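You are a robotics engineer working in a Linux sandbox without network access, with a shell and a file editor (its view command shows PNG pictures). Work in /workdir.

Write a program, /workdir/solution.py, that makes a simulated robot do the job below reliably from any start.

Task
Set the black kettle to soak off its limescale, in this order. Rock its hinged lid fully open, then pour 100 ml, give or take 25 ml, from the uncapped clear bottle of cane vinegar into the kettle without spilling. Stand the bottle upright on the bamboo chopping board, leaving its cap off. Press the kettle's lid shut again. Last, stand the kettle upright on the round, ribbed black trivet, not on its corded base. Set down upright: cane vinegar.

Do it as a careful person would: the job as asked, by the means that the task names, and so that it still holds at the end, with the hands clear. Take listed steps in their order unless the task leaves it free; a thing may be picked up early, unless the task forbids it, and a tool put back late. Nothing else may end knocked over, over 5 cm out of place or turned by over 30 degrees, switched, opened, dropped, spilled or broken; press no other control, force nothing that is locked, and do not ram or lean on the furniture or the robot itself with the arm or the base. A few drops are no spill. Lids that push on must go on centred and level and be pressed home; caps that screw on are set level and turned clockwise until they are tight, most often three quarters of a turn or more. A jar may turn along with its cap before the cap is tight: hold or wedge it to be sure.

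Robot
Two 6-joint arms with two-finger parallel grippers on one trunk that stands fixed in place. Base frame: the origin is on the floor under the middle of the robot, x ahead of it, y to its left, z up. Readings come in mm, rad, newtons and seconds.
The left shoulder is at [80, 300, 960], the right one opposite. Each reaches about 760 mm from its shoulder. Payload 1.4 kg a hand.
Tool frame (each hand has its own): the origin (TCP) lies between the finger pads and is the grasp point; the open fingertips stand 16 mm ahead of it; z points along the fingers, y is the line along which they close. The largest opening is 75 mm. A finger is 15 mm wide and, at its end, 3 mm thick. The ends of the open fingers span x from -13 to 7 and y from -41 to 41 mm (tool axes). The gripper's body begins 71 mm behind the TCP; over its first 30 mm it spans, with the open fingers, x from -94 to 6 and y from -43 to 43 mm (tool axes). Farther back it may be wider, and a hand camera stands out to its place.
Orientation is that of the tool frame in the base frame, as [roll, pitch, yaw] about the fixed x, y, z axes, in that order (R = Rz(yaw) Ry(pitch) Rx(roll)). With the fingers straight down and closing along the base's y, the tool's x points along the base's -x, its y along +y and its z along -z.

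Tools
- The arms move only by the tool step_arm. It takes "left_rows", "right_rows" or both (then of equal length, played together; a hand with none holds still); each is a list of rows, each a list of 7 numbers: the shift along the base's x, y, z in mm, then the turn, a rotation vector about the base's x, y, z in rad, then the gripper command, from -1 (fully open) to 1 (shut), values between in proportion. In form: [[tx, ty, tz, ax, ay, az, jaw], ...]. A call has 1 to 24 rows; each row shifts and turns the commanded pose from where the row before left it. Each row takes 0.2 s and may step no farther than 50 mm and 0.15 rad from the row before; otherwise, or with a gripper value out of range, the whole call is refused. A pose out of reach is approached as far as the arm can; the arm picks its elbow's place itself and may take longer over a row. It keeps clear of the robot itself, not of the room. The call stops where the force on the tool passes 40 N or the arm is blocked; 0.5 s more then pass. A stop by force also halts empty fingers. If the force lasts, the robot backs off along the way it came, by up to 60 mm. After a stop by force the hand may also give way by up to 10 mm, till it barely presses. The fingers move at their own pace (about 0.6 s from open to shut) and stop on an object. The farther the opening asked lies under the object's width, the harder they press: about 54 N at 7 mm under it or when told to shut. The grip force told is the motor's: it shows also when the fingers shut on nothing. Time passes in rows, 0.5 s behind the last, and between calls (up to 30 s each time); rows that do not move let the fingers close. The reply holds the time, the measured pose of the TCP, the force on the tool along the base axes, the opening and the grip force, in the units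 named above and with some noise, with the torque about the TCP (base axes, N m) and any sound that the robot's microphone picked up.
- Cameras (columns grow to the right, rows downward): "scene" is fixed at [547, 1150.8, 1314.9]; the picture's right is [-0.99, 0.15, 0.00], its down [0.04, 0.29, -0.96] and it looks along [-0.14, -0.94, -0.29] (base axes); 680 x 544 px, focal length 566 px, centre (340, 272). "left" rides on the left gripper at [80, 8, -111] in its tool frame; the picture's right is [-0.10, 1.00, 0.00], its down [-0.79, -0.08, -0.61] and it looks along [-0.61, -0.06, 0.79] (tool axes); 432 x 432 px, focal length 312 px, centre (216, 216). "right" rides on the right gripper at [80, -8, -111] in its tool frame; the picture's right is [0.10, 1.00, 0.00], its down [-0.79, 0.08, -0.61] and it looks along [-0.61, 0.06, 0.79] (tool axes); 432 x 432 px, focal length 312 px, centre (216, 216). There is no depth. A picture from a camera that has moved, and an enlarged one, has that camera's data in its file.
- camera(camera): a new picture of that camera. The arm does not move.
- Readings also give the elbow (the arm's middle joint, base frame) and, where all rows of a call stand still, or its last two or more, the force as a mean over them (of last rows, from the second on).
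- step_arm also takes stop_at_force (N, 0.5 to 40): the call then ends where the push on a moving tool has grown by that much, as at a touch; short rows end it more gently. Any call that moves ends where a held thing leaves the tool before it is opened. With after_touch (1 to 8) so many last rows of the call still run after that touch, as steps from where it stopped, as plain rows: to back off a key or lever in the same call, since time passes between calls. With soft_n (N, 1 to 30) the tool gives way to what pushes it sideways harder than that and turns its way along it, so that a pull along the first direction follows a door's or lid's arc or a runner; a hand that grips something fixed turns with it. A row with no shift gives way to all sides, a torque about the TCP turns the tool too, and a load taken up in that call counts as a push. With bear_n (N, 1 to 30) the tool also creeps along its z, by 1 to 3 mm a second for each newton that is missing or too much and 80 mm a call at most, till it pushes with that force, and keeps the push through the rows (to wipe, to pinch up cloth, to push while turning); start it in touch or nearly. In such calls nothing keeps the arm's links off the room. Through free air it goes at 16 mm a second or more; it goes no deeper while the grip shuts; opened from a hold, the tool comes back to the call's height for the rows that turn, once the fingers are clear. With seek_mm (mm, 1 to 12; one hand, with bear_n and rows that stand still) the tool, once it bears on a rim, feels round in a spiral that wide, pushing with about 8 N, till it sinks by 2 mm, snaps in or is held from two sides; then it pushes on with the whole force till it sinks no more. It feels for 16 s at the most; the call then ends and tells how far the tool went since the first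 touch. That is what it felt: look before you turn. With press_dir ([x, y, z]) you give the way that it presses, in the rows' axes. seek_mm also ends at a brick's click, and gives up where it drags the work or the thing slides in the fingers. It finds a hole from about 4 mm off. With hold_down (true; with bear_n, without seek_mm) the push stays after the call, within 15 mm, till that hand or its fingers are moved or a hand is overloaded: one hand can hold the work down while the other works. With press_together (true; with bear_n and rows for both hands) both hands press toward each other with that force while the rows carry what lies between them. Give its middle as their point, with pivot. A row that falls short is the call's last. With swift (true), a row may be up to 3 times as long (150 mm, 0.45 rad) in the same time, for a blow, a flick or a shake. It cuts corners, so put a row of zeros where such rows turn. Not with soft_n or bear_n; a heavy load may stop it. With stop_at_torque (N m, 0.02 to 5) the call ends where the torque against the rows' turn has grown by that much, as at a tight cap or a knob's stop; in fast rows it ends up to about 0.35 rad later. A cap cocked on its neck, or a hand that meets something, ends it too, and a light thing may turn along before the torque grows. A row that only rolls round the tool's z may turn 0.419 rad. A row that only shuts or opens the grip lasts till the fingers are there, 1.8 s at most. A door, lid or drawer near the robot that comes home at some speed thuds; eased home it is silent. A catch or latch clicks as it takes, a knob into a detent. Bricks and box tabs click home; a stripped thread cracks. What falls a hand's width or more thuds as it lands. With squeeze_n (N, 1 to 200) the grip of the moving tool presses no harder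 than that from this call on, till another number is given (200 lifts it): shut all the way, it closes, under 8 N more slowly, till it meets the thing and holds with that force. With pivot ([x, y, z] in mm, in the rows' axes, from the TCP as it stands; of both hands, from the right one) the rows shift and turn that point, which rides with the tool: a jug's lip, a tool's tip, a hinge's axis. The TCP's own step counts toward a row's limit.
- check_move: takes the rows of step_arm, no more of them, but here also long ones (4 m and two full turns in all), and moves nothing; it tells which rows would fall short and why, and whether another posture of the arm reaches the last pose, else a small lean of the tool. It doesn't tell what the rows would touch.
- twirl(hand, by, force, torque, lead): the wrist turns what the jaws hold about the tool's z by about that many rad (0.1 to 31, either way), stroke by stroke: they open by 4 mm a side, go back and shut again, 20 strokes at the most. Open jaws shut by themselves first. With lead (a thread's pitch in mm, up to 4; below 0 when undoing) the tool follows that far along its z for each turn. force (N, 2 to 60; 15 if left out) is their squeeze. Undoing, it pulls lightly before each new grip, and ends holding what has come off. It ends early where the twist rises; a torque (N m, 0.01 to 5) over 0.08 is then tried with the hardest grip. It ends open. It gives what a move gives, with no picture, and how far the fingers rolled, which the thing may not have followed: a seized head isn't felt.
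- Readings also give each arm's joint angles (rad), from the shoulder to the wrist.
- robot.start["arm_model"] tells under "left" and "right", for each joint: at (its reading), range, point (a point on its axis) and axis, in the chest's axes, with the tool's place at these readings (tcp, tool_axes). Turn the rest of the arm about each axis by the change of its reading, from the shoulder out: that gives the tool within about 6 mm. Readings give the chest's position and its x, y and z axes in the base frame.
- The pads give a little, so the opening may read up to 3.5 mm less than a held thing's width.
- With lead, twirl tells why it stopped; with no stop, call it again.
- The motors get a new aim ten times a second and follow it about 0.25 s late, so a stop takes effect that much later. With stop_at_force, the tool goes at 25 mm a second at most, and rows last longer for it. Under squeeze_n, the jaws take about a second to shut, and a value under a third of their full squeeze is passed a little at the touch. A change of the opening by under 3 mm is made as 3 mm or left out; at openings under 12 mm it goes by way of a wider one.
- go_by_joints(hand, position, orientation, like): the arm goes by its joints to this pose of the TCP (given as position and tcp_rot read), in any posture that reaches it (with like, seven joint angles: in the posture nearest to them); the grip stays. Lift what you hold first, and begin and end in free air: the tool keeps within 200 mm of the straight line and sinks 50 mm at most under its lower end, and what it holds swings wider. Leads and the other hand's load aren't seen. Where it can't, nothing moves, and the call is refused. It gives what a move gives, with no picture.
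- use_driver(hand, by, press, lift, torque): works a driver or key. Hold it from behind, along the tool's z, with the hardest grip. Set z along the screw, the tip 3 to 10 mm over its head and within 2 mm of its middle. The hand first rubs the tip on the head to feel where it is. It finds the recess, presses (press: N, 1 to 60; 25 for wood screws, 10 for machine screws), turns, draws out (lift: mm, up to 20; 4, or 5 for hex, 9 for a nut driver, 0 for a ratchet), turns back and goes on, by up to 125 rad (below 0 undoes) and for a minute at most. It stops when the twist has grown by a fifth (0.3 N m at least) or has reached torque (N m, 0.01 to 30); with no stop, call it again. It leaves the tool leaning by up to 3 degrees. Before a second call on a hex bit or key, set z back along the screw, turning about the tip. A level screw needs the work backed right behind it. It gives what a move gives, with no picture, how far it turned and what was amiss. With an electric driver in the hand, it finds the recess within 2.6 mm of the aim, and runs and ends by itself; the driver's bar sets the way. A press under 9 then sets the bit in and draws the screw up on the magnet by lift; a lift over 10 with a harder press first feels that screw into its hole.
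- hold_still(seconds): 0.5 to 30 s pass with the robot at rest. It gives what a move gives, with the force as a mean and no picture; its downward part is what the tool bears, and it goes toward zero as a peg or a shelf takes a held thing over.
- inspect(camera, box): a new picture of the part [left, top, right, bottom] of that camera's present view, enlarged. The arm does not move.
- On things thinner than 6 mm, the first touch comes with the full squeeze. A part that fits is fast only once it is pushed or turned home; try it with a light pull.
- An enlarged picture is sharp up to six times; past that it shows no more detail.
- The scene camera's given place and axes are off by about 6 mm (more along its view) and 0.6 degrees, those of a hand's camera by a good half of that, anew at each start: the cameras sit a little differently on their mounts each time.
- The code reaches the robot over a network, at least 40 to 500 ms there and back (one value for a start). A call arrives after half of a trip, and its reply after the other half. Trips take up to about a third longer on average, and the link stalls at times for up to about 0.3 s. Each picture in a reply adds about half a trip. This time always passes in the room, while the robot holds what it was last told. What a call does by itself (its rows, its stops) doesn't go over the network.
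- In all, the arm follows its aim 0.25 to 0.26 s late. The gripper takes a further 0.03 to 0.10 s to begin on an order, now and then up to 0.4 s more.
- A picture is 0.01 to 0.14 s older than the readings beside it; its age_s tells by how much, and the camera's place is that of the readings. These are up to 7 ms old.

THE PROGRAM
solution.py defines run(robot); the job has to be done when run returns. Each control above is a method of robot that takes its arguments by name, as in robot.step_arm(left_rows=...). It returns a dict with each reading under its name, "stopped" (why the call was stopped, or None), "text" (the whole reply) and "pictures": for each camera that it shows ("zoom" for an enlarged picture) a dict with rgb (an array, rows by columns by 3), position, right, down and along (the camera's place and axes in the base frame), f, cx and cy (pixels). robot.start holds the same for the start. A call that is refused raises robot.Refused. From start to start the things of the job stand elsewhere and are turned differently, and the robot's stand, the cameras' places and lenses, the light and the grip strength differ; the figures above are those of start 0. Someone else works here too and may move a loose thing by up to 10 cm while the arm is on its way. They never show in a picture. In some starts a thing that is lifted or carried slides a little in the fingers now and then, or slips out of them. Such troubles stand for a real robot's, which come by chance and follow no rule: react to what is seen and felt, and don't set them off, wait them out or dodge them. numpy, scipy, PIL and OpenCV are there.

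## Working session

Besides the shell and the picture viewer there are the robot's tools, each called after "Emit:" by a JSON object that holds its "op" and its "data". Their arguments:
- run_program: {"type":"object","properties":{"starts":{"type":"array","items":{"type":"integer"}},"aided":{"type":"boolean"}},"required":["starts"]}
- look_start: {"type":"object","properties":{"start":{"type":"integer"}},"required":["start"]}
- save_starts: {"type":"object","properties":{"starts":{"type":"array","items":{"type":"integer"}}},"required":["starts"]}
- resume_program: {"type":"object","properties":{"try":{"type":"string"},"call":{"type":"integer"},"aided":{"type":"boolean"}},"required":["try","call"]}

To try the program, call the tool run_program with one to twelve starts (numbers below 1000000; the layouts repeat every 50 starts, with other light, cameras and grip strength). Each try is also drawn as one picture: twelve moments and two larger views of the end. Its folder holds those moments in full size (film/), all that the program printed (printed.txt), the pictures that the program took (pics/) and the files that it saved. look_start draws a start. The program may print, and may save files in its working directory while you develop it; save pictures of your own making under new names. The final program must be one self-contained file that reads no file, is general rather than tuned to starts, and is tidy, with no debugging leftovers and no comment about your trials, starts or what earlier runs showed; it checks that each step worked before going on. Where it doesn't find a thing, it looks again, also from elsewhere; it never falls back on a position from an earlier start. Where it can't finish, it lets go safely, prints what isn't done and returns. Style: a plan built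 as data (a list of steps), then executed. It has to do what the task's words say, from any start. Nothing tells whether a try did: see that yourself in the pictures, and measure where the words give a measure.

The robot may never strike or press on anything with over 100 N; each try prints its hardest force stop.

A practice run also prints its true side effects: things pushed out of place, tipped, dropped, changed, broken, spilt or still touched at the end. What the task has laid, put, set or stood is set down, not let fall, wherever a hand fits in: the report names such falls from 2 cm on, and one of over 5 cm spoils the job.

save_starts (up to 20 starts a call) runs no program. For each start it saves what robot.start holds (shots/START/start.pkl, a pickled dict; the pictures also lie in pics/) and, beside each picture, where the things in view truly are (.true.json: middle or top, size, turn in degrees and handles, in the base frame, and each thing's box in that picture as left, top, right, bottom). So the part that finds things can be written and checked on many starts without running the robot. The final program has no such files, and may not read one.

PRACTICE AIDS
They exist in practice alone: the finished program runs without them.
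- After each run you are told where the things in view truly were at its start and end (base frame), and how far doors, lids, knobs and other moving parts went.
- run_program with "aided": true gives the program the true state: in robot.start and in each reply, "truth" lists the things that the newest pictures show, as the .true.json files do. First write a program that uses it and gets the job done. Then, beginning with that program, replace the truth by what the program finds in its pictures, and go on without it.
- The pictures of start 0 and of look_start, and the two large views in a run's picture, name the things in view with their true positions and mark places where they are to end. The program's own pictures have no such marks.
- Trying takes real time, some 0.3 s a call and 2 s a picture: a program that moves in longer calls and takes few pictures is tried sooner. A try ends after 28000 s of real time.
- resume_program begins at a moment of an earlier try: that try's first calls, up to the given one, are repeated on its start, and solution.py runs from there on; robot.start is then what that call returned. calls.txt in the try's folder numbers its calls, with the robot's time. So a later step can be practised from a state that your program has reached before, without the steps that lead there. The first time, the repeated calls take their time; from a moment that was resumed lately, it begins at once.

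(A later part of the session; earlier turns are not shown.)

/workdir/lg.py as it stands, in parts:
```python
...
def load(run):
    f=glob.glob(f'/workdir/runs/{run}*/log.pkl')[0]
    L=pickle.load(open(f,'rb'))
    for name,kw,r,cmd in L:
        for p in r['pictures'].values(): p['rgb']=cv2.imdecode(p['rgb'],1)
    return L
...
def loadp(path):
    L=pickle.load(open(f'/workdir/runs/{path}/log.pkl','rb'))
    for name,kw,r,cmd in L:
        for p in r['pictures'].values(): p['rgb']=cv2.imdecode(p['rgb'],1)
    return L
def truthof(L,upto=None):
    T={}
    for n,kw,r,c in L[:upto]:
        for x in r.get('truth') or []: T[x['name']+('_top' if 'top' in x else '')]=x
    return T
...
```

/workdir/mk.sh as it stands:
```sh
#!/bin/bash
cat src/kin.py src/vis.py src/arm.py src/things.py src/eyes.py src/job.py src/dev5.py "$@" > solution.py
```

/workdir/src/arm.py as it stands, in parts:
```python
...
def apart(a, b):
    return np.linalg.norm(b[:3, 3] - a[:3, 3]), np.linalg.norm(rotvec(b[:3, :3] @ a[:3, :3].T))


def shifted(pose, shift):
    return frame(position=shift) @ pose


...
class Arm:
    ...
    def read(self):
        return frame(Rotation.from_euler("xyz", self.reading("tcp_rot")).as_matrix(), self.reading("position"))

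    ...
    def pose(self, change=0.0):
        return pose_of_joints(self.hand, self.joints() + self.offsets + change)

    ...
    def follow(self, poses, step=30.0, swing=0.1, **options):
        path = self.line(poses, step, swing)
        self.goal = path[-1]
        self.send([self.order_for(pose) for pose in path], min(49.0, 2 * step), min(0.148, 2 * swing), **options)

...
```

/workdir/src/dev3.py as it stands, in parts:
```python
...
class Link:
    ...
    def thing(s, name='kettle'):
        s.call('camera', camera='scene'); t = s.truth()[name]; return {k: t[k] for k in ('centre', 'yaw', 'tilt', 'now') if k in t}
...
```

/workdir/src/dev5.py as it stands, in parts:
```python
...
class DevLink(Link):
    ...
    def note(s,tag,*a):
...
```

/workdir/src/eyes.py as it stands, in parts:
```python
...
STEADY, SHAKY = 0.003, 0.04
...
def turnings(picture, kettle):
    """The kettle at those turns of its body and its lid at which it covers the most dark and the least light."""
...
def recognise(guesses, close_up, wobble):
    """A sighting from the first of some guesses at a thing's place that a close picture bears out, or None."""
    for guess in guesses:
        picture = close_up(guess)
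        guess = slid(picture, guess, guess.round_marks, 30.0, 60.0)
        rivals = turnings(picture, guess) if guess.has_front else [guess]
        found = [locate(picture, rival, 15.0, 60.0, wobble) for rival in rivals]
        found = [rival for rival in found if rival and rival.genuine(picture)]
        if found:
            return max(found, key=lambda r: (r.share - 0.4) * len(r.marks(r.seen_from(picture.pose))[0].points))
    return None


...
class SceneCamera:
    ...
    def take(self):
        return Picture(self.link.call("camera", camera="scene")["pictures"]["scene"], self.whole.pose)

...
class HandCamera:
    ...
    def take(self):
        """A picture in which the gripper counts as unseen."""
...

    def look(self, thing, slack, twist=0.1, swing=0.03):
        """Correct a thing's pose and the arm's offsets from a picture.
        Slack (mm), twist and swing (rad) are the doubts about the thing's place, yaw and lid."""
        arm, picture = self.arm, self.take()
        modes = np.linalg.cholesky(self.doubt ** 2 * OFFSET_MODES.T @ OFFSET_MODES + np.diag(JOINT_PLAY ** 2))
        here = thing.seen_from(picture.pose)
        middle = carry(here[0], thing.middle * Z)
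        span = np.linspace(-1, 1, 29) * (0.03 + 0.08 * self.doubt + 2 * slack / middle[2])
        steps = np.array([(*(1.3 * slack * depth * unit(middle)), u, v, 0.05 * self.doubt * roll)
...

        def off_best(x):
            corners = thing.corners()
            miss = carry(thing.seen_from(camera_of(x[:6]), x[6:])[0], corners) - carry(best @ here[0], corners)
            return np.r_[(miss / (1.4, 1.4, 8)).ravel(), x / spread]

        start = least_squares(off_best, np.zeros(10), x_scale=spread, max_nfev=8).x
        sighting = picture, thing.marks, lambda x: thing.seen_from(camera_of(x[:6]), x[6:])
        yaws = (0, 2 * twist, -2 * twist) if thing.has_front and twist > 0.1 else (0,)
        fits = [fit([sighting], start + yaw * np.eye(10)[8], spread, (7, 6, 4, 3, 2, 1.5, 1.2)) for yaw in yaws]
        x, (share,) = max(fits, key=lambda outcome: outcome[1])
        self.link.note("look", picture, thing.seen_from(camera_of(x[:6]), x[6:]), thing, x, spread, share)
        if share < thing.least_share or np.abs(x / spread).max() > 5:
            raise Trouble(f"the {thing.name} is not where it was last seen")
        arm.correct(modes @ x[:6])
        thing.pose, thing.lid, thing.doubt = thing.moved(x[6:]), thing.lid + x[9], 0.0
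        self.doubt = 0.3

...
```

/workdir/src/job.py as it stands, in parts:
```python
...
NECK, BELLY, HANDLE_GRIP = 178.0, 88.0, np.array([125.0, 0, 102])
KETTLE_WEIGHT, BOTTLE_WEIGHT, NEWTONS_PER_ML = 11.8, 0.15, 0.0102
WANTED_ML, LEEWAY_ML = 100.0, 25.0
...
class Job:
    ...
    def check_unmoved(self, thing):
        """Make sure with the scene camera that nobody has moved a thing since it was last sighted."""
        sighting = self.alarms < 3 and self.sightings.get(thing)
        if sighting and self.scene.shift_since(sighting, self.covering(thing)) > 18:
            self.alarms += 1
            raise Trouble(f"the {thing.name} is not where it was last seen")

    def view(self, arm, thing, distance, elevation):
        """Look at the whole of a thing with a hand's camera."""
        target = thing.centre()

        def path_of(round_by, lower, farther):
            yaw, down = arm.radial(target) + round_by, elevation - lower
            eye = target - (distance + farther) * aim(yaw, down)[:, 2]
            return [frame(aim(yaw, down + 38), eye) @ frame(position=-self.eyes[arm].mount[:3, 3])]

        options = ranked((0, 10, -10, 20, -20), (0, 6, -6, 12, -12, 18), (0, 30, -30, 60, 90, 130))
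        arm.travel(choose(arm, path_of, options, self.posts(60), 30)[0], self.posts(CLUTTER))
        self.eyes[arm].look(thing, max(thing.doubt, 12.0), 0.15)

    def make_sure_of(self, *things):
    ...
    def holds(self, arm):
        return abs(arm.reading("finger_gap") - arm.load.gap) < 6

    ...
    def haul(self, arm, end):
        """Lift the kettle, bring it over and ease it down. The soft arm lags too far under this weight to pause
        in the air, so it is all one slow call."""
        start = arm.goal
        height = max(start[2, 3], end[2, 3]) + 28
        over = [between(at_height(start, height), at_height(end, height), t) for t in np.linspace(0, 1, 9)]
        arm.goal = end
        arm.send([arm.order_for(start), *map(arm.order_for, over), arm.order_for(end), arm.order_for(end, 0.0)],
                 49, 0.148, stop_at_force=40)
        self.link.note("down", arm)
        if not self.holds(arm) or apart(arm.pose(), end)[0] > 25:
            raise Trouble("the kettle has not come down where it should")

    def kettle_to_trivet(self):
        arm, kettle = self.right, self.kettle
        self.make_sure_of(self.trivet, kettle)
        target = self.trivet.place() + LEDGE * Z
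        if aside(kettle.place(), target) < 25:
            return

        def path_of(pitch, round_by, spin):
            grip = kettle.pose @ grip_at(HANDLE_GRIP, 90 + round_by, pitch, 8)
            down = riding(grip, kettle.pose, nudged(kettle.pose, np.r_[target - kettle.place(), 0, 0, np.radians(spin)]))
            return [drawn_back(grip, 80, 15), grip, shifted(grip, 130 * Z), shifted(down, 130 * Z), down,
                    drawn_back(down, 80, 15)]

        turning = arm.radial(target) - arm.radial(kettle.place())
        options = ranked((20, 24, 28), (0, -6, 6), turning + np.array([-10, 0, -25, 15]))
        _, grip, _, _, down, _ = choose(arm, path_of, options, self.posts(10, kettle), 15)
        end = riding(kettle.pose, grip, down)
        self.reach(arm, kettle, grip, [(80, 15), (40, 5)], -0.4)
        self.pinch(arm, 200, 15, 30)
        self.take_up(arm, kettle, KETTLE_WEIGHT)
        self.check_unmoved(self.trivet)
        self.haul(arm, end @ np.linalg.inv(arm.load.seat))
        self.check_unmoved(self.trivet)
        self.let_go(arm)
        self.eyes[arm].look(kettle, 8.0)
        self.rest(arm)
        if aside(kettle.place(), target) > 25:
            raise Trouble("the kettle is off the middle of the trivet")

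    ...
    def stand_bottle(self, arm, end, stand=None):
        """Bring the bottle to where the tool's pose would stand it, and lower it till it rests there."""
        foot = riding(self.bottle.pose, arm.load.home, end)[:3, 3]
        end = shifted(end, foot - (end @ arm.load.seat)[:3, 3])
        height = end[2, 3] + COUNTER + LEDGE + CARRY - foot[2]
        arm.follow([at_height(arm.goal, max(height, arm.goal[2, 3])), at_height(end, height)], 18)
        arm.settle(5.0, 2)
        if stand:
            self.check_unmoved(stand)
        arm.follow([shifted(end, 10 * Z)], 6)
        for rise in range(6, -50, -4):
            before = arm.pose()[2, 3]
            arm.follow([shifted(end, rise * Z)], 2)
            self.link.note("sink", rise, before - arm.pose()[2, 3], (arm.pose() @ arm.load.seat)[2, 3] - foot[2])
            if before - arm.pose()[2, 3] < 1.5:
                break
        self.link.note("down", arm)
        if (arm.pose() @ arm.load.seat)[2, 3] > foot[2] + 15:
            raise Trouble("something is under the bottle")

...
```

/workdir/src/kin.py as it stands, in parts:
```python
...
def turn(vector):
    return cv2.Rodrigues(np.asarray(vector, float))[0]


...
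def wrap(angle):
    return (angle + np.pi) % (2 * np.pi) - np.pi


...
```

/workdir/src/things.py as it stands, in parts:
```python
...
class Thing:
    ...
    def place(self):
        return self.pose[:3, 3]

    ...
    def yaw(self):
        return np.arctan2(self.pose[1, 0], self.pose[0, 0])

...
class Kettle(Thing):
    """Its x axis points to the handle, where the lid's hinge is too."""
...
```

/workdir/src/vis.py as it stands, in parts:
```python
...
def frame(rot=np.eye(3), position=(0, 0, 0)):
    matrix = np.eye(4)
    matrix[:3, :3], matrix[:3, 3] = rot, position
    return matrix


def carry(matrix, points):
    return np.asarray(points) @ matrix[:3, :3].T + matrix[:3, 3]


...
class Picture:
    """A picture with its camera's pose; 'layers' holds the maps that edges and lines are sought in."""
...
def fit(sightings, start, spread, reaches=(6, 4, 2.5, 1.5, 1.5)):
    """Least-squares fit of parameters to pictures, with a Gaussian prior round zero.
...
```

```bash
cd /workdir && cp -r src src_bak_028 && python3 - <<'E'
import re
def sub(f,a,b):
    s=open(f).read(); assert s.count(a)==1,(f,a,s.count(a)); open(f,'w').write(s.replace(a,b))
J,E='src/job.py','src/eyes.py'
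sub(J,"""        self.haul(arm, end @ np.linalg.inv(arm.load.seat))
        self.check_unmoved(self.trivet)
""","""        self.haul(arm, end @ np.linalg.inv(arm.load.seat))
""")
sub(J,"""        if not self.holds(arm) or apart(arm.pose(), end)[0] > 25:""","""        if not self.holds(arm) or apart(arm.pose(), end)[0] > 25 or abs(arm.pose()[2, 3] - end[2, 3]) > 10:""")
sub(E,"""        rivals = turnings(picture, guess) if guess.has_front else [guess]
""","""        rivals = [guess] + (turnings(picture, guess) if guess.has_front else [])
""")
sub(E,"""        yaws = (0, 2 * twist, -2 * twist) if thing.has_front and twist > 0.1 else (0,)
        fits = [fit([sighting], start + yaw * np.eye(10)[8], spread, (7, 6, 4, 3, 2, 1.5, 1.2)) for yaw in yaws]
        x, (share,) = max(fits, key=lambda outcome: outcome[1])
""","""        x, (share,) = fit([sighting], start, spread, (7, 6, 4, 3, 2, 1.5, 1.2))
""")
sub(E,"""    def look(self, thing, slack, twist=0.1, swing=0.03):""","""    def find_front(self, thing):
        \"\"\"Correct which way a thing and its lid are turned, however far off that is.\"\"\"
        found = recognise([thing], lambda _: self.take(), SHAKY)
        self.link.note("front", found and np.degrees([wrap(found.yaw() - thing.yaw()), found.lid, found.share / 57.3]))
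        if found:
            thing.pose, thing.lid = frame(turn(found.yaw() * Z), thing.place()), found.lid

    def look(self, thing, slack, twist=0.1, swing=0.03):""")
sub(J,"""        self.eyes[arm].look(thing, max(thing.doubt, 12.0), 0.15)
""","""        if thing.has_front and thing.doubt:
            self.eyes[arm].find_front(thing)
        self.eyes[arm].look(thing, max(thing.doubt, 12.0), 0.15)
""")
sub(J,"""        for rise in range(6, -50, -4):
            before = arm.pose()[2, 3]
            arm.follow([shifted(end, rise * Z)], 2)
            self.link.note("sink", rise, before - arm.pose()[2, 3], (arm.pose() @ arm.load.seat)[2, 3] - foot[2])
            if before - arm.pose()[2, 3] < 1.5:
                break
""","""        heights = [np.inf, arm.pose()[2, 3]]
        for rise in range(6, -50, -4):
            arm.follow([shifted(end, rise * Z)], 2)
            heights.append(arm.pose()[2, 3])
            self.link.note("sink", rise, heights[-2] - heights[-1], (arm.pose() @ arm.load.seat)[2, 3] - foot[2])
            if heights[-3] - heights[-1] < 2.8:
                break
""")
sub(J,"11.8, 0.15, 0.0102","11.8, 0.15, 0.0097")
E
grep -h -E 'sink' runs/028*/notes.txt runs/027*/notes.txt; grep -h poured runs/028*/notes.txt runs/027*/notes.txt; cat lg.py off.py | head -60
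```

```text
   sink 109 6:3.1(4) 2:3.0(1) -2:0.2(1)
   sink 213 6:4.5(7) 2:1.7(5) -2:0.1(5)
   sink 237 6:5.1(14) 2:3.6(11) -2:4.1(7) -6:2.7(4) -10:3.7(0) -14:0.2(0)
   sink 101 6:2.9(10) 2:3.0(7) -2:2.2(4) -6:0.7(4)
   sink 185 6:3.2(8) 2:4.3(4) -2:2.5(1) -6:-0.1(1)
   sink 214 6:2.5(8) 2:5.1(3) -2:3.8(-1) -6:0.3(-2)
   sink 95 6:1.8(8) 2:3.1(5) -2:0.2(4)
   sink 180 6:4.1(9) 2:3.4(5) -2:2.8(3) -6:0.3(2)
   sink 209 6:0.3(-1)
   sink 98 6:0.9(19)
   sink 104 6:0.1(8)
   sink 135 6:2.9(19) 2:4.4(15) -2:2.9(12) -6:3.2(9) -10:3.6(5) -14:0.7(5)
   sink 224 6:3.2(9) 2:5.2(4) -2:4.4(-1) -6:0.4(-1)
   sink 254 6:0.1(2)
   sink 77 6:1.9(10) 2:3.0(7) -2:2.7(4) -6:0.2(4)
   sink 162 6:2.6(9) 2:5.5(4) -2:2.7(1) -6:0.0(1)
   sink 189 6:3.8(5) 2:3.2(2) -2:4.0(-2) -6:0.5(-3)
   sink 93 6:3.3(5) 2:-0.1(5)
   sink 186 6:3.9(9) 2:4.5(5) -2:3.8(1) -6:0.2(1)
   sink 211 6:5.0(16) 2:4.1(12) -2:4.3(8) -6:4.0(4) -10:3.6(0) -14:1.3(-1)
   sink 63 6:2.6(15) 2:4.6(11) -2:4.8(6) -6:2.4(4) -10:0.6(3)
   sink 147 6:3.7(8) 2:4.8(3) -2:3.6(-0) -6:1.4(-2)
   sink 178 6:3.1(12) 2:5.0(7) -2:2.1(5) -6:4.2(1) -10:0.4(0)
   poured 166 229.19 169.97 86.42 1.44
   poured 187 229.19 144.66 88.64 2.3
   poured 208 229.19 124.1 89.18 1.72
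   poured 159 233.24 151.44 86.91 0.94
   poured 180 233.24 141.96 87.55 1.06
   poured 152 200.77 135.08 88.02 1.16
   poured 175 200.77 105.67 89.77 1.29
   poured 197 219.48 171.16 86.99 2.07
   poured 219 219.48 122.34 89.51 1.96
   poured 136 175.59 104.91 89.89 1.37
   poured 157 175.59 84.77 91.19 1.52
   poured 160 247.23 190.85 85.97 2.11
   poured 181 247.23 139.74 88.23 1.62
   poured 121 241.66 197.07 86.07 2.54
   poured 142 241.66 137.22 88.84 2.09
exec(open('/workdir/src/kin.py').read())
import pickle,glob,json,sys
np.set_printoptions(precision=2,suppress=True,linewidth=200)
def load(run):
    f=glob.glob(f'/workdir/runs/{run}*/log.pkl')[0]
    L=pickle.load(open(f,'rb'))
    for name,kw,r,cmd in L:
        for p in r['pictures'].values(): p['rgb']=cv2.imdecode(p['rgb'],1)
    return L
def proj(p,P):
    v=np.asarray(P,float)-p['position']; z=v@p['along']
    return np.stack([p['cx']+p['f']*(v@p['right'])/z,p['cy']+p['f']*(v@p['down'])/z],-1)
def loadp(path):
    L=pickle.load(open(f'/workdir/runs/{path}/log.pkl','rb'))
    for name,kw,r,cmd in L:
        for p in r['pictures'].values(): p['rgb']=cv2.imdecode(p['rgb'],1)
    return L
def truthof(L,upto=None):
    T={}
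    for n,kw,r,c in L[:upto]:
        for x in r.get('truth') or []: T[x['name']+('_top' if 'top' in x else '')]=x
    return T
def pics(L): return [(i,kw.get('camera',c),c,p) for i,(n,kw,r,cmd) in enumerate(L) for c,p in r['pictures'].items()]
def gam(im,g=0.6): return (255*(im/255.)**g).astype(np.uint8)
def save(f,im): cv2.imwrite('/workdir/v/'+f,im[:,:,::-1])
exec(open('lg.py').read())
for f in ['vis','arm','things','eyes']: exec(open(f'src/{f}.py').read())
def overlay(pic,tc,thing):
    k=2 if pic.rgb.shape[0]<500 else 1.5
    im=cv2.resize(gam(pic.rgb,.75),None,fx=k,fy=k,interpolation=cv2.INTER_CUBIC); im[cv2.resize(pic.seen,im.shape[1::-1])<.5]//=2
    for m,c in zip(thing.marks(tc),[(255,0,0),(255,128,0),(255,255,0),(255,255,0),(255,0,255)]):
        if len(m.points):
            for p in placed(pic,m,tc)[0]: cv2.circle(im,tuple(int(round(v)) for v in np.clip((p+.5)*k-.5,-999,2999)),1,c,-1)
    return im
def kaxis(T): return np.array(T['kettle']['centre'][:2])-28*heading(np.radians(T['kettle']['yaw']))[:2]
def tile(ims,cols,h=500):
    ims=[cv2.resize(i,(int(i.shape[1]*h/i.shape[0]),h),interpolation=cv2.INTER_AREA) for i in ims]; W=max(i.shape[1] for i in ims)
    ims=[np.pad(i,((0,0),(0,W-i.shape[1]),(0,0))) for i in ims]
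    while len(ims)%cols: ims.append(ims[0]*0)
    return np.vstack([np.hstack(ims[i:i+cols]) for i in range(0,len(ims),cols)])
```

```bash
cd /workdir && cat > c9.py <<'E'
exec(open('off.py').read())
import os,time
for run in sys.argv[1:]:
    L=loadp(run)
    n=0
    for i,(name,kw,r,cmd) in enumerate(L):
        if 'fit' in cmd and cmd['fit'][0]=='kettle':
            _,tc,seen=cmd['fit']; p=list(r['pictures'].values())[0]
            if np.linalg.norm(carry(tc[0],135*Z))<290: continue
            pic=Picture(p); pic.seen=np.unpackbits(seen)[:432*432].reshape(432,432).astype(np.float32)
            T=truthof(L,i+1)
            k=Kettle(); P=pic.pose@tc[0]
            res=[]
            for trial in range(2):
                rng=np.random.default_rng(i+trial)
                k.pose=frame(turn(rng.uniform(-3,3)*Z),(*(P[:2,3]+rng.normal(0,12,2)),P[2,3]+rng.normal(0,8))); k.lid=0
                t=time.time(); f=recognise([k],lambda _:pic,SHAKY)
                res.append(f and '%.0f/%.0f(%.2f)'%(np.degrees(wrap(f.yaw()-np.radians(T['kettle']['yaw']))),np.degrees(f.lid),f.share))
            print(run,i,res,T.get('kettle lid',{}).get('now'),'%.1fs'%(time.time()-t))
E
python3 c9.py $(cd runs; ls -d 028* 027* 026*)
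```

```text
028_start0 17 ['-1/0(0.80)', '-1/0(0.80)'] -0.0 0.5s
028_start0 118 ['-1/83(0.76)', '-1/83(0.77)'] 82.0 0.6s
028_start0 249 ['-0/82(0.85)', '-0/82(0.85)'] 81.8 0.6s
028_start0 293 ['0/-0(0.76)', '0/-0(0.76)'] -0.0 0.6s
028_start0 318 ['-0/-0(0.78)', '-0/-0(0.77)'] -0.0 0.6s
028_start0 343 ['-0/-1(0.77)', '-0/-1(0.77)'] -0.0 0.6s
028_start14 17 ['-4/-0(0.82)', '-4/-0(0.82)'] -0.0 0.6s
028_start14 111 ['-4/82(0.71)', '-4/82(0.72)'] 82.0 0.5s
028_start14 224 ['-4/81(0.73)', '-4/81(0.73)'] 81.8 0.5s
028_start19 17 ['-22/1(0.78)', '-2/0(0.82)'] -0.0 0.5s
028_start19 104 ['-1/82(0.69)', '-1/82(0.73)'] 82.0 0.6s
028_start19 216 ['-1/82(0.80)', '-1/82(0.81)'] 81.8 0.5s
028_start4 17 ['-4/1(0.83)', '-4/1(0.83)'] -0.0 0.5s
028_start4 148 ['-5/81(0.74)', '-5/81(0.74)'] 81.7 0.6s
028_start4 261 ['-3/82(0.77)', '-3/82(0.77)'] 81.8 0.6s
028_start7 17 ['1/-0(0.69)', '1/-0(0.70)'] -0.0 0.6s
028_start7 87 ['-1/82(0.73)', '-1/82(0.72)'] 81.9 0.6s
028_start7 199 ['-1/82(0.77)', '-1/82(0.77)'] 81.8 0.6s
028_start7 244 ['1/-0(0.79)', '1/-0(0.79)'] -0.0 0.6s
028_start7 255 ['1/-0(0.78)', '1/-0(0.78)'] -0.0 0.6s
028_start7 266 ['1/-0(0.77)', '1/-0(0.78)'] -0.0 0.6s
028_start7 294 ['1/-0(0.77)', '1/-0(0.76)'] -0.0 0.6s
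```

```bash
cd /workdir && python3 - <<'E'
def sub(f,a,b):
    s=open(f).read(); assert s.count(a)==1,(f,a,s.count(a)); open(f,'w').write(s.replace(a,b))
sub('src/eyes.py',"""        x, (share,) = fit([sighting], start, spread, (7, 6, 4, 3, 2, 1.5, 1.2))
""","""        yaws = (0, 2 * twist, -2 * twist) if thing.has_front and twist > 0.1 else (0,)
        fits = [fit([sighting], start + yaw * np.eye(10)[8], spread, (7, 6, 4, 3, 2, 1.5, 1.2)) for yaw in yaws]
        x, (share,) = max(fits, key=lambda outcome: outcome[1])
""")
E
./mk.sh
```

```text
(no output)
```

Emit:
{"op": "run_program", "data": {"starts": [2,3,6,8,9,10,11,12], "aided": true}}

```text
start 2: the program ran to its end; ended at 452 s after 266 calls; force stops 0; side effects: none; picture: runs/029_start2/film.png
truly, at the start (base frame, mm): kettle lid middle [487.0, -148.0, 1099.0], turned to -0.0 degrees (shut 0.0, open 82.0); cane vinegar bottle middle [614.0, 156.0, 1001.0], turned 85.0 degrees; kettle middle [473.0, -173.0, 998.0], turned -118.0 degrees; chopping board top [560.0, 520.0, 918.0], turned -90.0 degrees; trivet top [466.0, 86.0, 918.0], turned 170.0 degrees; kettle switch middle [377.0, -148.0, 922.0], turned to -0.0 degrees (shut 0.0, open 14.0); bottle cap middle [500.0, 240.0, 909.0], turned -90.0 degrees; mug middle [480.0, -410.0, 947.0], turned -150.0 degrees; trivet middle [466.0, 86.0, 909.0], turned 170.0 degrees; spotted baking dish middle [500.0, 550.0, 939.0], turned -105.0 degrees; browned chicken drumstick middle [530.0, 514.0, 947.0], turned -90.0 degrees; bamboo chopping board middle [565.0, 519.0, 914.0], turned -92.0 degrees; browned chicken thigh middle [484.0, 590.0, 946.0], turned -90.0 degrees; crockery cupboard door middle [405.0, 337.0, 510.0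], turned to 0.0 degrees (shut 0.0, open 94.0); kettle base middle [749.0, -337.0, 911.0], turned 180.0 degrees
truly, at the end (base frame, mm): kettle lid middle [460.0, 86.0, 1117.0], turned to -0.0 degrees (shut 0.0, open 82.0); cane vinegar bottle middle [632.0, 367.0, 1019.0], turned 108.0 degrees; kettle middle [470.0, 60.0, 1016.0], turned -67.0 degrees; chopping board top [560.0, 520.0, 918.0], turned -90.0 degrees; mug middle [480.0, -410.0, 947.0], turned -150.0 degrees
truly, parts that move: kettle lid turns from 0 (shut) to 82 (open) degrees: -0 at the start, -0 to 82 on the way, -0 at the end; kettle switch turns from 0 (shut) to 14 (open) degrees: -0 at the start, -0 to -0 on the way, -0 at the end; crockery cupboard door turns from 0 (shut) to 94 (open) degrees: 0 at the start, 0 to 0 on the way, 0 at the end
Poured 123 ml by weight
Trouble with 'stand the bottle on the chopping board': the bottle is not where it was last seen
Trouble with 'stand the bottle on the chopping board': the bottle is not where it was last seen

start 3: the program ran to its end; ended at 504 s after 286 calls; force stops 0; side effects: none; picture: runs/029_start3/film.png
truly, at the start (base frame, mm): kettle lid middle [490.0, -139.0, 1099.0], turned to -0.0 degrees (shut 0.0, open 82.0); cane vinegar bottle middle [615.0, 121.0, 1001.0], turned 74.0 degrees; kettle middle [518.0, -139.0, 998.0], turned 2.0 degrees; trivet top [446.0, 89.0, 918.0], turned 87.0 degrees; bottle cap middle [500.0, 240.0, 909.0], turned -90.0 degrees; mug middle [480.0, -410.0, 947.0], turned -150.0 degrees; trivet middle [446.0, 89.0, 909.0], turned 87.0 degrees; spotted baking dish middle [500.0, 550.0, 939.0], turned -105.0 degrees; browned chicken drumstick middle [530.0, 514.0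, 947.0], turned -90.0 degrees; bamboo chopping board middle [565.0, 519.0, 914.0], turned -92.0 degrees; browned chicken thigh middle [484.0, 590.0, 946.0], turned -90.0 degrees; crockery cupboard door middle [405.0, 337.0, 510.0], turned to 0.0 degrees (shut 0.0, open 94.0); kettle base middle [749.0, -337.0, 911.0], turned 180.0 degrees
truly, at the end (base frame, mm): kettle lid middle [443.0, 91.0, 1117.0], turned to -0.0 degrees (shut 0.0, open 82.0); cane vinegar bottle middle [650.0, 382.0, 1019.0], turned 91.0 degrees; kettle middle [457.0, 66.0, 1016.0], turned -59.0 degrees; mug middle [480.0, -410.0, 947.0], turned -150.0 degrees
truly, parts that move: kettle lid turns from 0 (shut) to 82 (open) degrees: -0 at the start, -0 to 82 on the way, -0 at the end; crockery cupboard door turns from 0 (shut) to 94 (open) degrees: 0 at the start, 0 to 0 on the way, 0 at the end; kettle switch turns from 0 (shut) to 14 (open) degrees: -0 at the start, -0 to -0 on the way, 0 at the end
Trouble with 'pour 100 ml of vinegar into the kettle': the right arm stopped: stopped in row 6 (right hand): the held thing left the tool; the commanded pose is now the measured one
Poured 90 ml by weight

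start 6: the program ran to its end; ended at 480 s after 282 calls; force stops 0; side effects: none; picture: runs/029_start6/film.png
truly, at the start (base frame, mm): kettle lid middle [537.0, -231.0, 1099.0], turned to -0.0 degrees (shut 0.0, open 82.0); cane vinegar bottle middle [639.0, 143.0, 1001.0], turned 73.0 degrees; kettle middle [525.0, -206.0, 998.0], turned 117.0 degrees; trivet top [471.0, 53.0, 918.0], turned 11.0 degrees; bottle cap middle [500.0, 190.0, 909.0], turned -90.0 degrees; mug middle [480.0, -460.0, 947.0], turned -150.0 degrees; spotted baking dish middle [500.0, 500.0, 939.0], turned -105.0 degrees; browned chicken drumstick middle [530.0, 464.0, 947.0], turned -90.0 degrees; trivet middle [471.0, 53.0, 909.0], turned 11.0 degrees; browned chicken thigh middle [484.0, 540.0, 946.0], turned -90.0 degrees; bamboo chopping board middle [565.0, 469.0, 914.0], turned -92.0 degrees; kettle switch middle [600.0, -141.0, 922.0], turned to -0.0 degrees (shut 0.0, open 14.0); crockery cupboard door middle [405.0, 287.0, 510.0], turned to 0.0 degrees (shut 0.0, open 94.0)
truly, at the end (base frame, mm): kettle lid middle [464.0, 47.0, 1117.0], turned to -0.0 degrees (shut 0.0, open 82.0); cane vinegar bottle middle [624.0, 325.0, 1019.0], turned 86.0 degrees; kettle middle [475.0, 22.0, 1016.0], turned -65.0 degrees; mug middle [480.0, -460.0, 947.0], turned -150.0 degrees
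truly, parts that move: kettle lid turns from 0 (shut) to 82 (open) degrees: -0 at the start, -0 to 82 on the way, -0 at the end; kettle switch turns from 0 (shut) to 14 (open) degrees: -0 at the start, -0 to -0 on the way, 0 at the end; crockery cupboard door turns from 0 (shut) to 94 (open) degrees: 0 at the start, 0 to 0 on the way, 0 at the end
Poured 91 ml by weight

start 8: the program ran to its end; ended at 550 s after 301 calls; force stops 0; side effects: none; picture: runs/029_start8/film.png
truly, at the start (base frame, mm): kettle lid middle [558.0, -307.0, 1099.0], turned to -0.0 degrees (shut 0.0, open 82.0); cane vinegar bottle middle [749.0, 46.0, 1001.0], turned 92.0 degrees; kettle middle [585.0, -300.0, 998.0], turned 14.0 degrees; chopping board top [660.0, 370.0, 918.0], turned -90.0 degrees; trivet top [580.0, -60.0, 918.0], turned -90.0 degrees; spotted baking dish middle [601.0, 400.0, 939.0], turned -105.0 degrees; browned chicken thigh middle [584.0, 440.0, 946.0], turned -90.0 degrees; browned chicken drumstick middle [630.0, 364.0, 947.0], turned -90.0 degrees; bamboo chopping board middle [665.0, 369.0, 914.0], turned -92.0 degrees; trivet middle [580.0, -60.0, 909.0], turned -90.0 degrees; crockery cupboard door middle [505.0, 187.0, 510.0], turned to 0.0 degrees (shut 0.0, open 94.0)
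truly, at the end (base frame, mm): kettle lid middle [578.0, -61.0, 1117.0], turned to -0.0 degrees (shut 0.0, open 82.0); cane vinegar bottle middle [766.0, 234.0, 1019.0], turned 99.0 degrees; kettle middle [581.0, -89.0, 1016.0], turned -83.0 degrees; chopping board top [660.0, 370.0, 918.0], turned -90.0 degrees; kettle switch middle [488.0, -125.0, 940.0], turned to 0.0 degrees (shut 0.0, open 14.0)
truly, parts that move: kettle lid turns from 0 (shut) to 82 (open) degrees: -0 at the start, -0 to 82 on the way, -0 at the end; crockery cupboard door turns from 0 (shut) to 94 (open) degrees: 0 at the start, 0 to 0 on the way, 0 at the end; kettle switch turns from 0 (shut) to 14 (open) degrees: -0 at the start, -0 to -0 on the way, 0 at the end
Trouble with 'pour 100 ml of vinegar into the kettle': the right arm has no clear way
Poured 106 ml by weight

start 9: the program ran to its end; ended at 479 s after 279 calls; force stops 0; side effects: none; picture: runs/029_start9/film.png
truly, at the start (base frame, mm): kettle lid middle [578.0, -241.0, 1099.0], turned to -0.0 degrees (shut 0.0, open 82.0); cane vinegar bottle middle [674.0, 135.0, 1001.0], turned 78.0 degrees; kettle middle [550.0, -239.0, 998.0], turned 176.0 degrees; chopping board top [610.0, 420.0, 918.0], turned -90.0 degrees; kettle switch middle [533.0, -140.0, 922.0], turned to -0.0 degrees (shut 0.0, open 14.0); spotted baking dish middle [550.0, 450.0, 939.0], turned -105.0 degrees; bottle cap middle [550.0, 140.0, 909.0], turned -90.0 degrees; browned chicken thigh middle [534.0, 490.0, 946.0], turned -90.0 degrees; mug middle [530.0, -510.0, 947.0], turned -150.0 degrees; browned chicken drumstick middle [580.0, 414.0, 947.0], turned -90.0 degrees; bamboo chopping board middle [615.0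, 419.0, 914.0], turned -92.0 degrees; trivet middle [512.0, -4.0, 909.0], turned -11.0 degrees; crockery cupboard door middle [455.0, 237.0, 510.0], turned to 0.0 degrees (shut 0.0, open 94.0)
truly, at the end (base frame, mm): kettle lid middle [507.0, -6.0, 1117.0], turned to -0.0 degrees (shut 0.0, open 82.0); cane vinegar bottle middle [696.0, 256.0, 1019.0], turned 89.0 degrees; kettle middle [516.0, -33.0, 1016.0], turned -71.0 degrees; chopping board top [610.0, 420.0, 918.0], turned -90.0 degrees; kettle switch middle [433.0, -87.0, 940.0], turned to 0.0 degrees (shut 0.0, open 14.0); mug middle [530.0, -510.0, 947.0], turned -150.0 degrees
truly, parts that move: kettle lid turns from 0 (shut) to 82 (open) degrees: -0 at the start, -0 to 82 on the way, -0 at the end; kettle switch turns from 0 (shut) to 14 (open) degrees: -0 at the start, -0 to -0 on the way, 0 at the end; crockery cupboard door turns from 0 (shut) to 94 (open) degrees: 0 at the start, 0 to 0 on the way, 0 at the end
Poured 111 ml by weight

start 10: the program ran to its end; ended at 497 s after 294 calls; force stops 0; side effects: none; picture: runs/029_start10/film.png
truly, at the start (base frame, mm): kettle lid middle [491.0, -198.0, 1099.0], turned to -0.0 degrees (shut 0.0, open 82.0); cane vinegar bottle middle [656.0, 161.0, 1001.0], turned -16.0 degrees; kettle middle [518.0, -206.0, 998.0], turned -17.0 degrees; chopping board top [560.0, 470.0, 918.0], turned -90.0 degrees; trivet top [457.0, 20.0, 918.0], turned -101.0 degrees; bottle cap middle [500.0, 190.0, 909.0], turned -90.0 degrees; mug middle [480.0, -460.0, 947.0], turned -150.0 degrees; spotted baking dish middle [500.0, 500.0, 939.0], turned -105.0 degrees; browned chicken drumstick middle [530.0, 464.0, 947.0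], turned -90.0 degrees; browned chicken thigh middle [484.0, 540.0, 946.0], turned -90.0 degrees; bamboo chopping board middle [565.0, 469.0, 914.0], turned -92.0 degrees; trivet middle [457.0, 20.0, 909.0], turned -101.0 degrees; crockery cupboard door middle [405.0, 287.0, 510.0], turned to 0.0 degrees (shut 0.0, open 94.0)
truly, at the end (base frame, mm): kettle lid middle [453.0, 18.0, 1117.0], turned to -0.0 degrees (shut 0.0, open 82.0); cane vinegar bottle middle [639.0, 329.0, 1019.0], turned 0.0 degrees; kettle middle [461.0, -8.0, 1016.0], turned -71.0 degrees; chopping board top [560.0, 470.0, 918.0], turned -90.0 degrees; mug middle [480.0, -460.0, 947.0], turned -150.0 degrees; browned chicken thigh middle [484.0, 540.0, 946.0], turned -90.0 degrees
truly, parts that move: kettle lid turns from 0 (shut) to 82 (open) degrees: -0 at the start, -0 to 82 on the way, -0 at the end; crockery cupboard door turns from 0 (shut) to 94 (open) degrees: 0 at the start, 0 to 0 on the way, 0 at the end; kettle switch turns from 0 (shut) to 14 (open) degrees: -0 at the start, -0 to -0 on the way, 0 at the end
Trouble with 'pour 100 ml of vinegar into the kettle': the right arm has no clear way
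Poured 92 ml by weight

start 11: the program ran to its end; ended at 432 s after 240 calls; force stops 0; side effects: none; picture: runs/029_start11/film.png
truly, at the start (base frame, mm): kettle lid middle [531.0, -240.0, 1099.0], turned to -0.0 degrees (shut 0.0, open 82.0); cane vinegar bottle middle [656.0, 129.0, 1001.0], turned 168.0 degrees; kettle middle [512.0, -260.0, 998.0], turned -132.0 degrees; chopping board top [560.0, 420.0, 918.0], turned -90.0 degrees; trivet top [467.0, -5.0, 918.0], turned 3.0 degrees; kettle switch middle [424.0, -214.0, 922.0], turned to -0.0 degrees (shut 0.0, open 14.0); spotted baking dish middle [500.0, 450.0, 939.0], turned -105.0 degrees; bottle cap middle [500.0, 140.0, 909.0], turned -90.0 degrees; browned chicken drumstick middle [530.0, 414.0, 947.0], turned -90.0 degrees; browned chicken thigh middle [484.0, 490.0, 946.0], turned -90.0 degrees; bamboo chopping board middle [565.0, 419.0, 914.0], turned -92.0 degrees; trivet middle [467.0, -5.0, 909.0], turned 3.0 degrees; crockery cupboard door middle [405.0, 237.0, 510.0], turned to 0.0 degrees (shut 0.0, open 94.0)
truly, at the end (base frame, mm): kettle lid middle [466.0, -10.0, 1117.0], turned to -0.0 degrees (shut 0.0, open 82.0); cane vinegar bottle middle [664.0, 266.0, 1019.0], turned -180.0 degrees; kettle middle [474.0, -37.0, 1016.0], turned -73.0 degrees; chopping board top [560.0, 420.0, 918.0], turned -90.0 degrees; kettle switch middle [388.0, -88.0, 940.0], turned to 0.0 degrees (shut 0.0, open 14.0); mug middle [480.0, -510.0, 947.0], turned -150.0 degrees; browned chicken thigh middle [484.0, 490.0, 946.0], turned -90.0 degrees; spotted baking dish middle [500.0, 450.0, 939.0], turned -105.0 degrees
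truly, parts that move: kettle lid turns from 0 (shut) to 82 (open) degrees: -0 at the start, -0 to 82 on the way, -0 at the end; kettle switch turns from 0 (shut) to 14 (open) degrees: -0 at the start, -0 to -0 on the way, 0 at the end; crockery cupboard door turns from 0 (shut) to 94 (open) degrees: 0 at the start, 0 to 0 on the way, 0 at the end
Poured 92 ml by weight

start 12: the program ran to its end; ended at 422 s after 252 calls; force stops 0; side effects: none; picture: runs/029_start12/film.png
truly, at the start (base frame, mm): kettle lid middle [537.0, -269.0, 1099.0], turned to -0.0 degrees (shut 0.0, open 82.0); cane vinegar bottle middle [627.0, 101.0, 1001.0], turned -79.0 degrees; kettle middle [534.0, -297.0, 998.0], turned -96.0 degrees; trivet top [475.0, -22.0, 918.0], turned 99.0 degrees; kettle switch middle [435.0, -311.0, 922.0], turned to -0.0 degrees (shut 0.0, open 14.0); spotted baking dish middle [500.0, 450.0, 939.0], turned -105.0 degrees; bottle cap middle [500.0, 140.0, 909.0], turned -90.0 degrees; browned chicken thigh middle [484.0, 490.0, 946.0], turned -90.0 degrees; browned chicken drumstick middle [530.0, 414.0, 947.0], turned -90.0 degrees; bamboo chopping board middle [565.0, 419.0, 914.0], turned -92.0 degrees; trivet middle [475.0, -22.0, 909.0], turned 99.0 degrees; crockery cupboard door middle [405.0, 237.0, 510.0], turned to 0.0 degrees (shut 0.0, open 94.0)
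truly, at the end (base frame, mm): kettle lid middle [466.0, -19.0, 1117.0], turned to -0.0 degrees (shut 0.0, open 82.0); cane vinegar bottle middle [645.0, 270.0, 1019.0], turned -64.0 degrees; kettle middle [475.0, -45.0, 1016.0], turned -69.0 degrees; kettle switch middle [393.0, -102.0, 940.0], turned to 0.0 degrees (shut 0.0, open 14.0); mug middle [480.0, -510.0, 947.0], turned -150.0 degrees
truly, parts that move: kettle lid turns from 0 (shut) to 82 (open) degrees: -0 at the start, -0 to 82 on the way, -0 at the end; kettle switch turns from 0 (shut) to 14 (open) degrees: -0 at the start, -0 to -0 on the way, 0 at the end; crockery cupboard door turns from 0 (shut) to 94 (open) degrees: 0 at the start, 0 to 0 on the way, 0 at the end
Poured 92 ml by weight
```

```bash
cd /workdir; for r in runs/029*; do echo == $r; grep -E 'TROUBLE|route|!!|poured|front|heard' $r/notes.txt; done; sed -n '/MARK.*bottle_to_trivet/,/MARK.*bottle_to_board/p' runs/029_start2/notes.txt
```

```text
== runs/029_start10
   front 17 [-2.33  0.11  0.77]
   poured 140 264.44 216.75 84.79 2.33
TROUBLE 141 ['pour', 'tip', 'choose'] the right arm has no clear way
   front 164 [-1.42 81.35  0.81]
   poured 215 264.44 171.94 87.52 2.65
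  heard 269 ['heard: click']
== runs/029_start11
   front 17 [-0.12  2.26  0.77]
   poured 138 189.64 123.33 88.71 1.22
   poured 159 189.64 97.26 90.75 1.79
  heard 216 ['heard: click']
== runs/029_start12
   front 17 [0.5  0.04 0.69]
   poured 155 259.3 195.75 85.06 1.46
   poured 176 259.3 167.27 86.92 1.79
  heard 228 ['heard: click']
== runs/029_start2
   front 17 [-0.49  0.64  0.75]
   poured 142 233.86 189.87 86.35 2.43
   poured 163 233.86 111.15 89.34 1.17
TROUBLE 180 ['bottle_to_board', 'carry_bottle', 'view', 'look'] the bottle is not where it was last seen
TROUBLE 189 ['bottle_to_board', 'carry_bottle', 'view', 'look'] the bottle is not where it was last seen
   front 231 [-2.68 81.64  0.84]
  heard 240 ['heard: click']
== runs/029_start3
   front 17 [0.6  0.22 0.8 ]
  !! 126 stopped in row 6 (right hand): the held thing left the tool; the commanded pose is now the measured one
TROUBLE 126 ['pour', 'weigh_bottle', 'weigh', 'send'] the right arm stopped: stopped in row 6 (right hand): the held thing left the tool; the commanded pose is now the measured one
   front 140 [-0.41 82.12  0.78]
   poured 190 219.35 160.59 87.72 2.23
   poured 211 219.35 129.18 90.02 2.84
  heard 265 ['heard: click']
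== runs/029_start6
   front 17 [1.07 0.23 0.83]
   poured 184 228.96 173.33 86.53 1.73
   poured 205 228.96 138.41 88.83 2.15
  heard 257 ['heard: click']
== runs/029_start8
   front 17 [-5.44  0.4   0.85]
   poured 154 208.93 157.42 87.97 2.31
TROUBLE 155 ['pour', 'tip', 'choose'] the right arm has no clear way
   front 177 [ 2.08 82.    0.77]
   poured 226 208.93 102.44 90.81 2.15
  heard 279 ['heard: click']
== runs/029_start9
   front 17 [ 2.45 -0.03  0.81]
   poured 149 235.47 178.88 86.15 1.64
   poured 170 235.47 149.57 88.67 2.6
   poured 191 235.47 124.37 89.26 1.82
  heard 249 ['heard: click']
MARK 89 t 138.5 bottle_to_trivet
   look 91 kettle share 0.72 x [-0.2 -0.1  0.4 -0.1  0.   0.2 -0.4  0.5  0.1  0.2] err [-2.  4.] tilt 0 yaw 1 lid 83/82.0
   look 94 bottle share 0.57 x [ 0.1  0.1  0.8  0.2 -0.1 -0.1  0.7  0.4  0.   0. ] err [1. 4.] tilt 0
   look 97 bottle share 0.65 x [ 0.1  0.1  0.1  0.2  0.1  0.2  0.2 -0.1  0.   0. ] err [2. 3.] tilt 0
   look 102 bottle share 0.66 x [ 0.  -0.1  0.1 -0.1 -0.  -0.   0.   0.   0.   0. ] err [3. 3.] tilt 0
   pinch 106 t 157.9 p [ 471.   94. 1008.] off [0.4 1.1 2.7] [0.2 0.  0. ] lag 5 gap 57.1 ofs [ 0.4  0.8 -0.8  1.3 -0.1 -1.4]
   seat 110 share 0.61 [ 2.5 -0.2 -1.1] [-0.1  1.   0.2]
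   weigh 121 2.698 sd 0.174 joints [2.68 3.45 2.27] band 1.04
   seat 122 share 0.61 [-0.  -0.1  0. ] [-0.1 -0.1  0.2]
   unmoved 125 kettle ('0.64', array([ 2., -1.,  0.]))
   tip 86.3 at 86.35 128 t 203.5 p [ 465.   -5. 1157.] off [-2.7 -0.5  7. ] [ 0.3 -0.7 -0.3] lag 26 gap 57.1 ofs [ 0.4  0.8 -0.8  1.3 -0.1 -1.4]
     true tilt 87 err [ 4.  1. -1.]
   weigh 142 2.272 sd 0.129 joints [2.06 3.65 1.63] band 1.08
   poured 142 233.86 189.87 86.35 2.43
   seat 143 share 0.67 [ 0.  -0.2  0.1] [-0.1  0.1  0.2]
   unmoved 145 kettle ('0.63', array([ 2., -1.,  0.]))
   tip 89.3 at 89.34 149 t 251.9 p [ 465.   -5. 1161.] off [-1.9 -0.4  6.1] [ 0.1 -0.7  0.2] lag 19 gap 57.1 ofs [ 0.4  0.8 -0.8  1.3 -0.1 -1.4]
     true tilt 90 err [ 5.  2. -2.]
   weigh 163 1.508 sd 0.109 joints [1.24 1.91 1.49] band 1.08
   poured 163 233.86 111.15 89.34 1.17
   seat 164 share 0.67 [ 0.  -0.2 -0.1] [-0.1  0.1  0.2]
   sink 167 6:5.2(12) 2:4.7(7) -2:3.7(3) -6:2.2(1) -10:0.1(1)
   down 171 t 287.4 p [ 473.   95. 1009.] off [-0.1 -0.9 11.1] [ 0.7 -0.6 -0. ] lag 5 gap 57.1 ofs [ 0.4  0.8 -0.8  1.3 -0.1 -1.4]
      err [0. 3.] tilt 1 foot 919
   look 175 bottle share 0.70 x [-0.  -0.   0.1  0.  -0.1 -0.   0.   0.2  0.   0. ] err [1. 4.] tilt 0
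MARK 177 t 298.5 pour
   spot 178 [627.32 371.   918.  ]
   look 180 bottle share 0.30 x [-0.5 -1.7 -3.1 -2.6  1.1  1.  -1.   0.2  0.   0. ] err [-11.   6.] tilt 0
TROUBLE 180 ['bottle_to_board', 'carry_bottle', 'view', 'look'] the bottle is not where it was last seen
   survey 187 kettle 0.55 [ 481. -128.  900.] err [-7. 14.] tilt 0 yaw 2 lid 83/81.8
   survey 187 bottle 0.74 [467. 101. 918.] err [-3. 11.] tilt 0
   survey 187 trivet 0.63 [465.  96. 900.] err [-1. 10.] tilt 0
   spot 187 [627.32 371.   918.  ]
   look 189 bottle share 0.29 x [-0.5 -1.8 -3.  -2.6  1.4  1.2 -0.7 -0.3  0.   0. ] err [-12.   7.] tilt 0
TROUBLE 189 ['bottle_to_board', 'carry_bottle', 'view', 'look'] the bottle is not where it was last seen
   survey 196 kettle 0.56 [ 480. -129.  900.] err [-7. 12.] tilt 0 yaw 3 lid 82/81.8
   survey 196 bottle 0.74 [466.  99. 918.] err [-4.  9.] tilt 0
   survey 196 trivet 0.66 [464.  95. 900.] err [-2.  9.] tilt 0
   spot 196 [627.32 371.   918.  ]
   look 198 bottle share 0.42 x [-0.   0.1 -0.2  0.7  0.7  0.2  2.  -2.3  0.   0. ] err [ 20. -19.] tilt 0
   look 200 bottle share 0.78 x [-0.1  0.7 -0.  -0.6 -0.3 -0.3 -2.8  2.1 -0.   0. ] err [ 1. -4.] tilt 0
   look 205 bottle share 0.68 x [-0.  -0.  -0.4 -0.2 -0.  -0.1 -0.   0.1  0.   0. ] err [ 0. -4.] tilt 0
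   pinch 210 t 345.5 p [ 471.   86. 1096.] off [ 0.5 -0.3  0.5] [ 0.1 -0.   0.3] lag 2 gap 26.4 ofs [-0.7  3.2 -3.2  4.4  1.4  1.2]
   seat 214 share 0.72 [ 1.3 -0.3  1.5] [ 0.1  1.8 -0.4]
   sink 218 6:2.5(12) 2:2.4(10) -2:4.8(5) -6:2.8(2) -10:6.9(-4) -14:2.0(-7) -18:0.3(-7)
   down 224 t 363.8 p [ 632.  372. 1091.] off [ 0.3  0.6 11.2] [ 0.1 -0.9  0.2] lag 6 gap 26.4 ofs [-0.7  3.2 -3.2  4.4  1.4  1.2]
      err [-0.  4.] tilt 1 foot 911
   look 228 bottle share 0.76 x [ 0.1 -0.4 -0.5 -0.5  0.1 -0.1 -0.  -0.4  0.   0. ] err [-2.  1.] tilt 0
MARK 229 t 372.5 bottle_to_board
```

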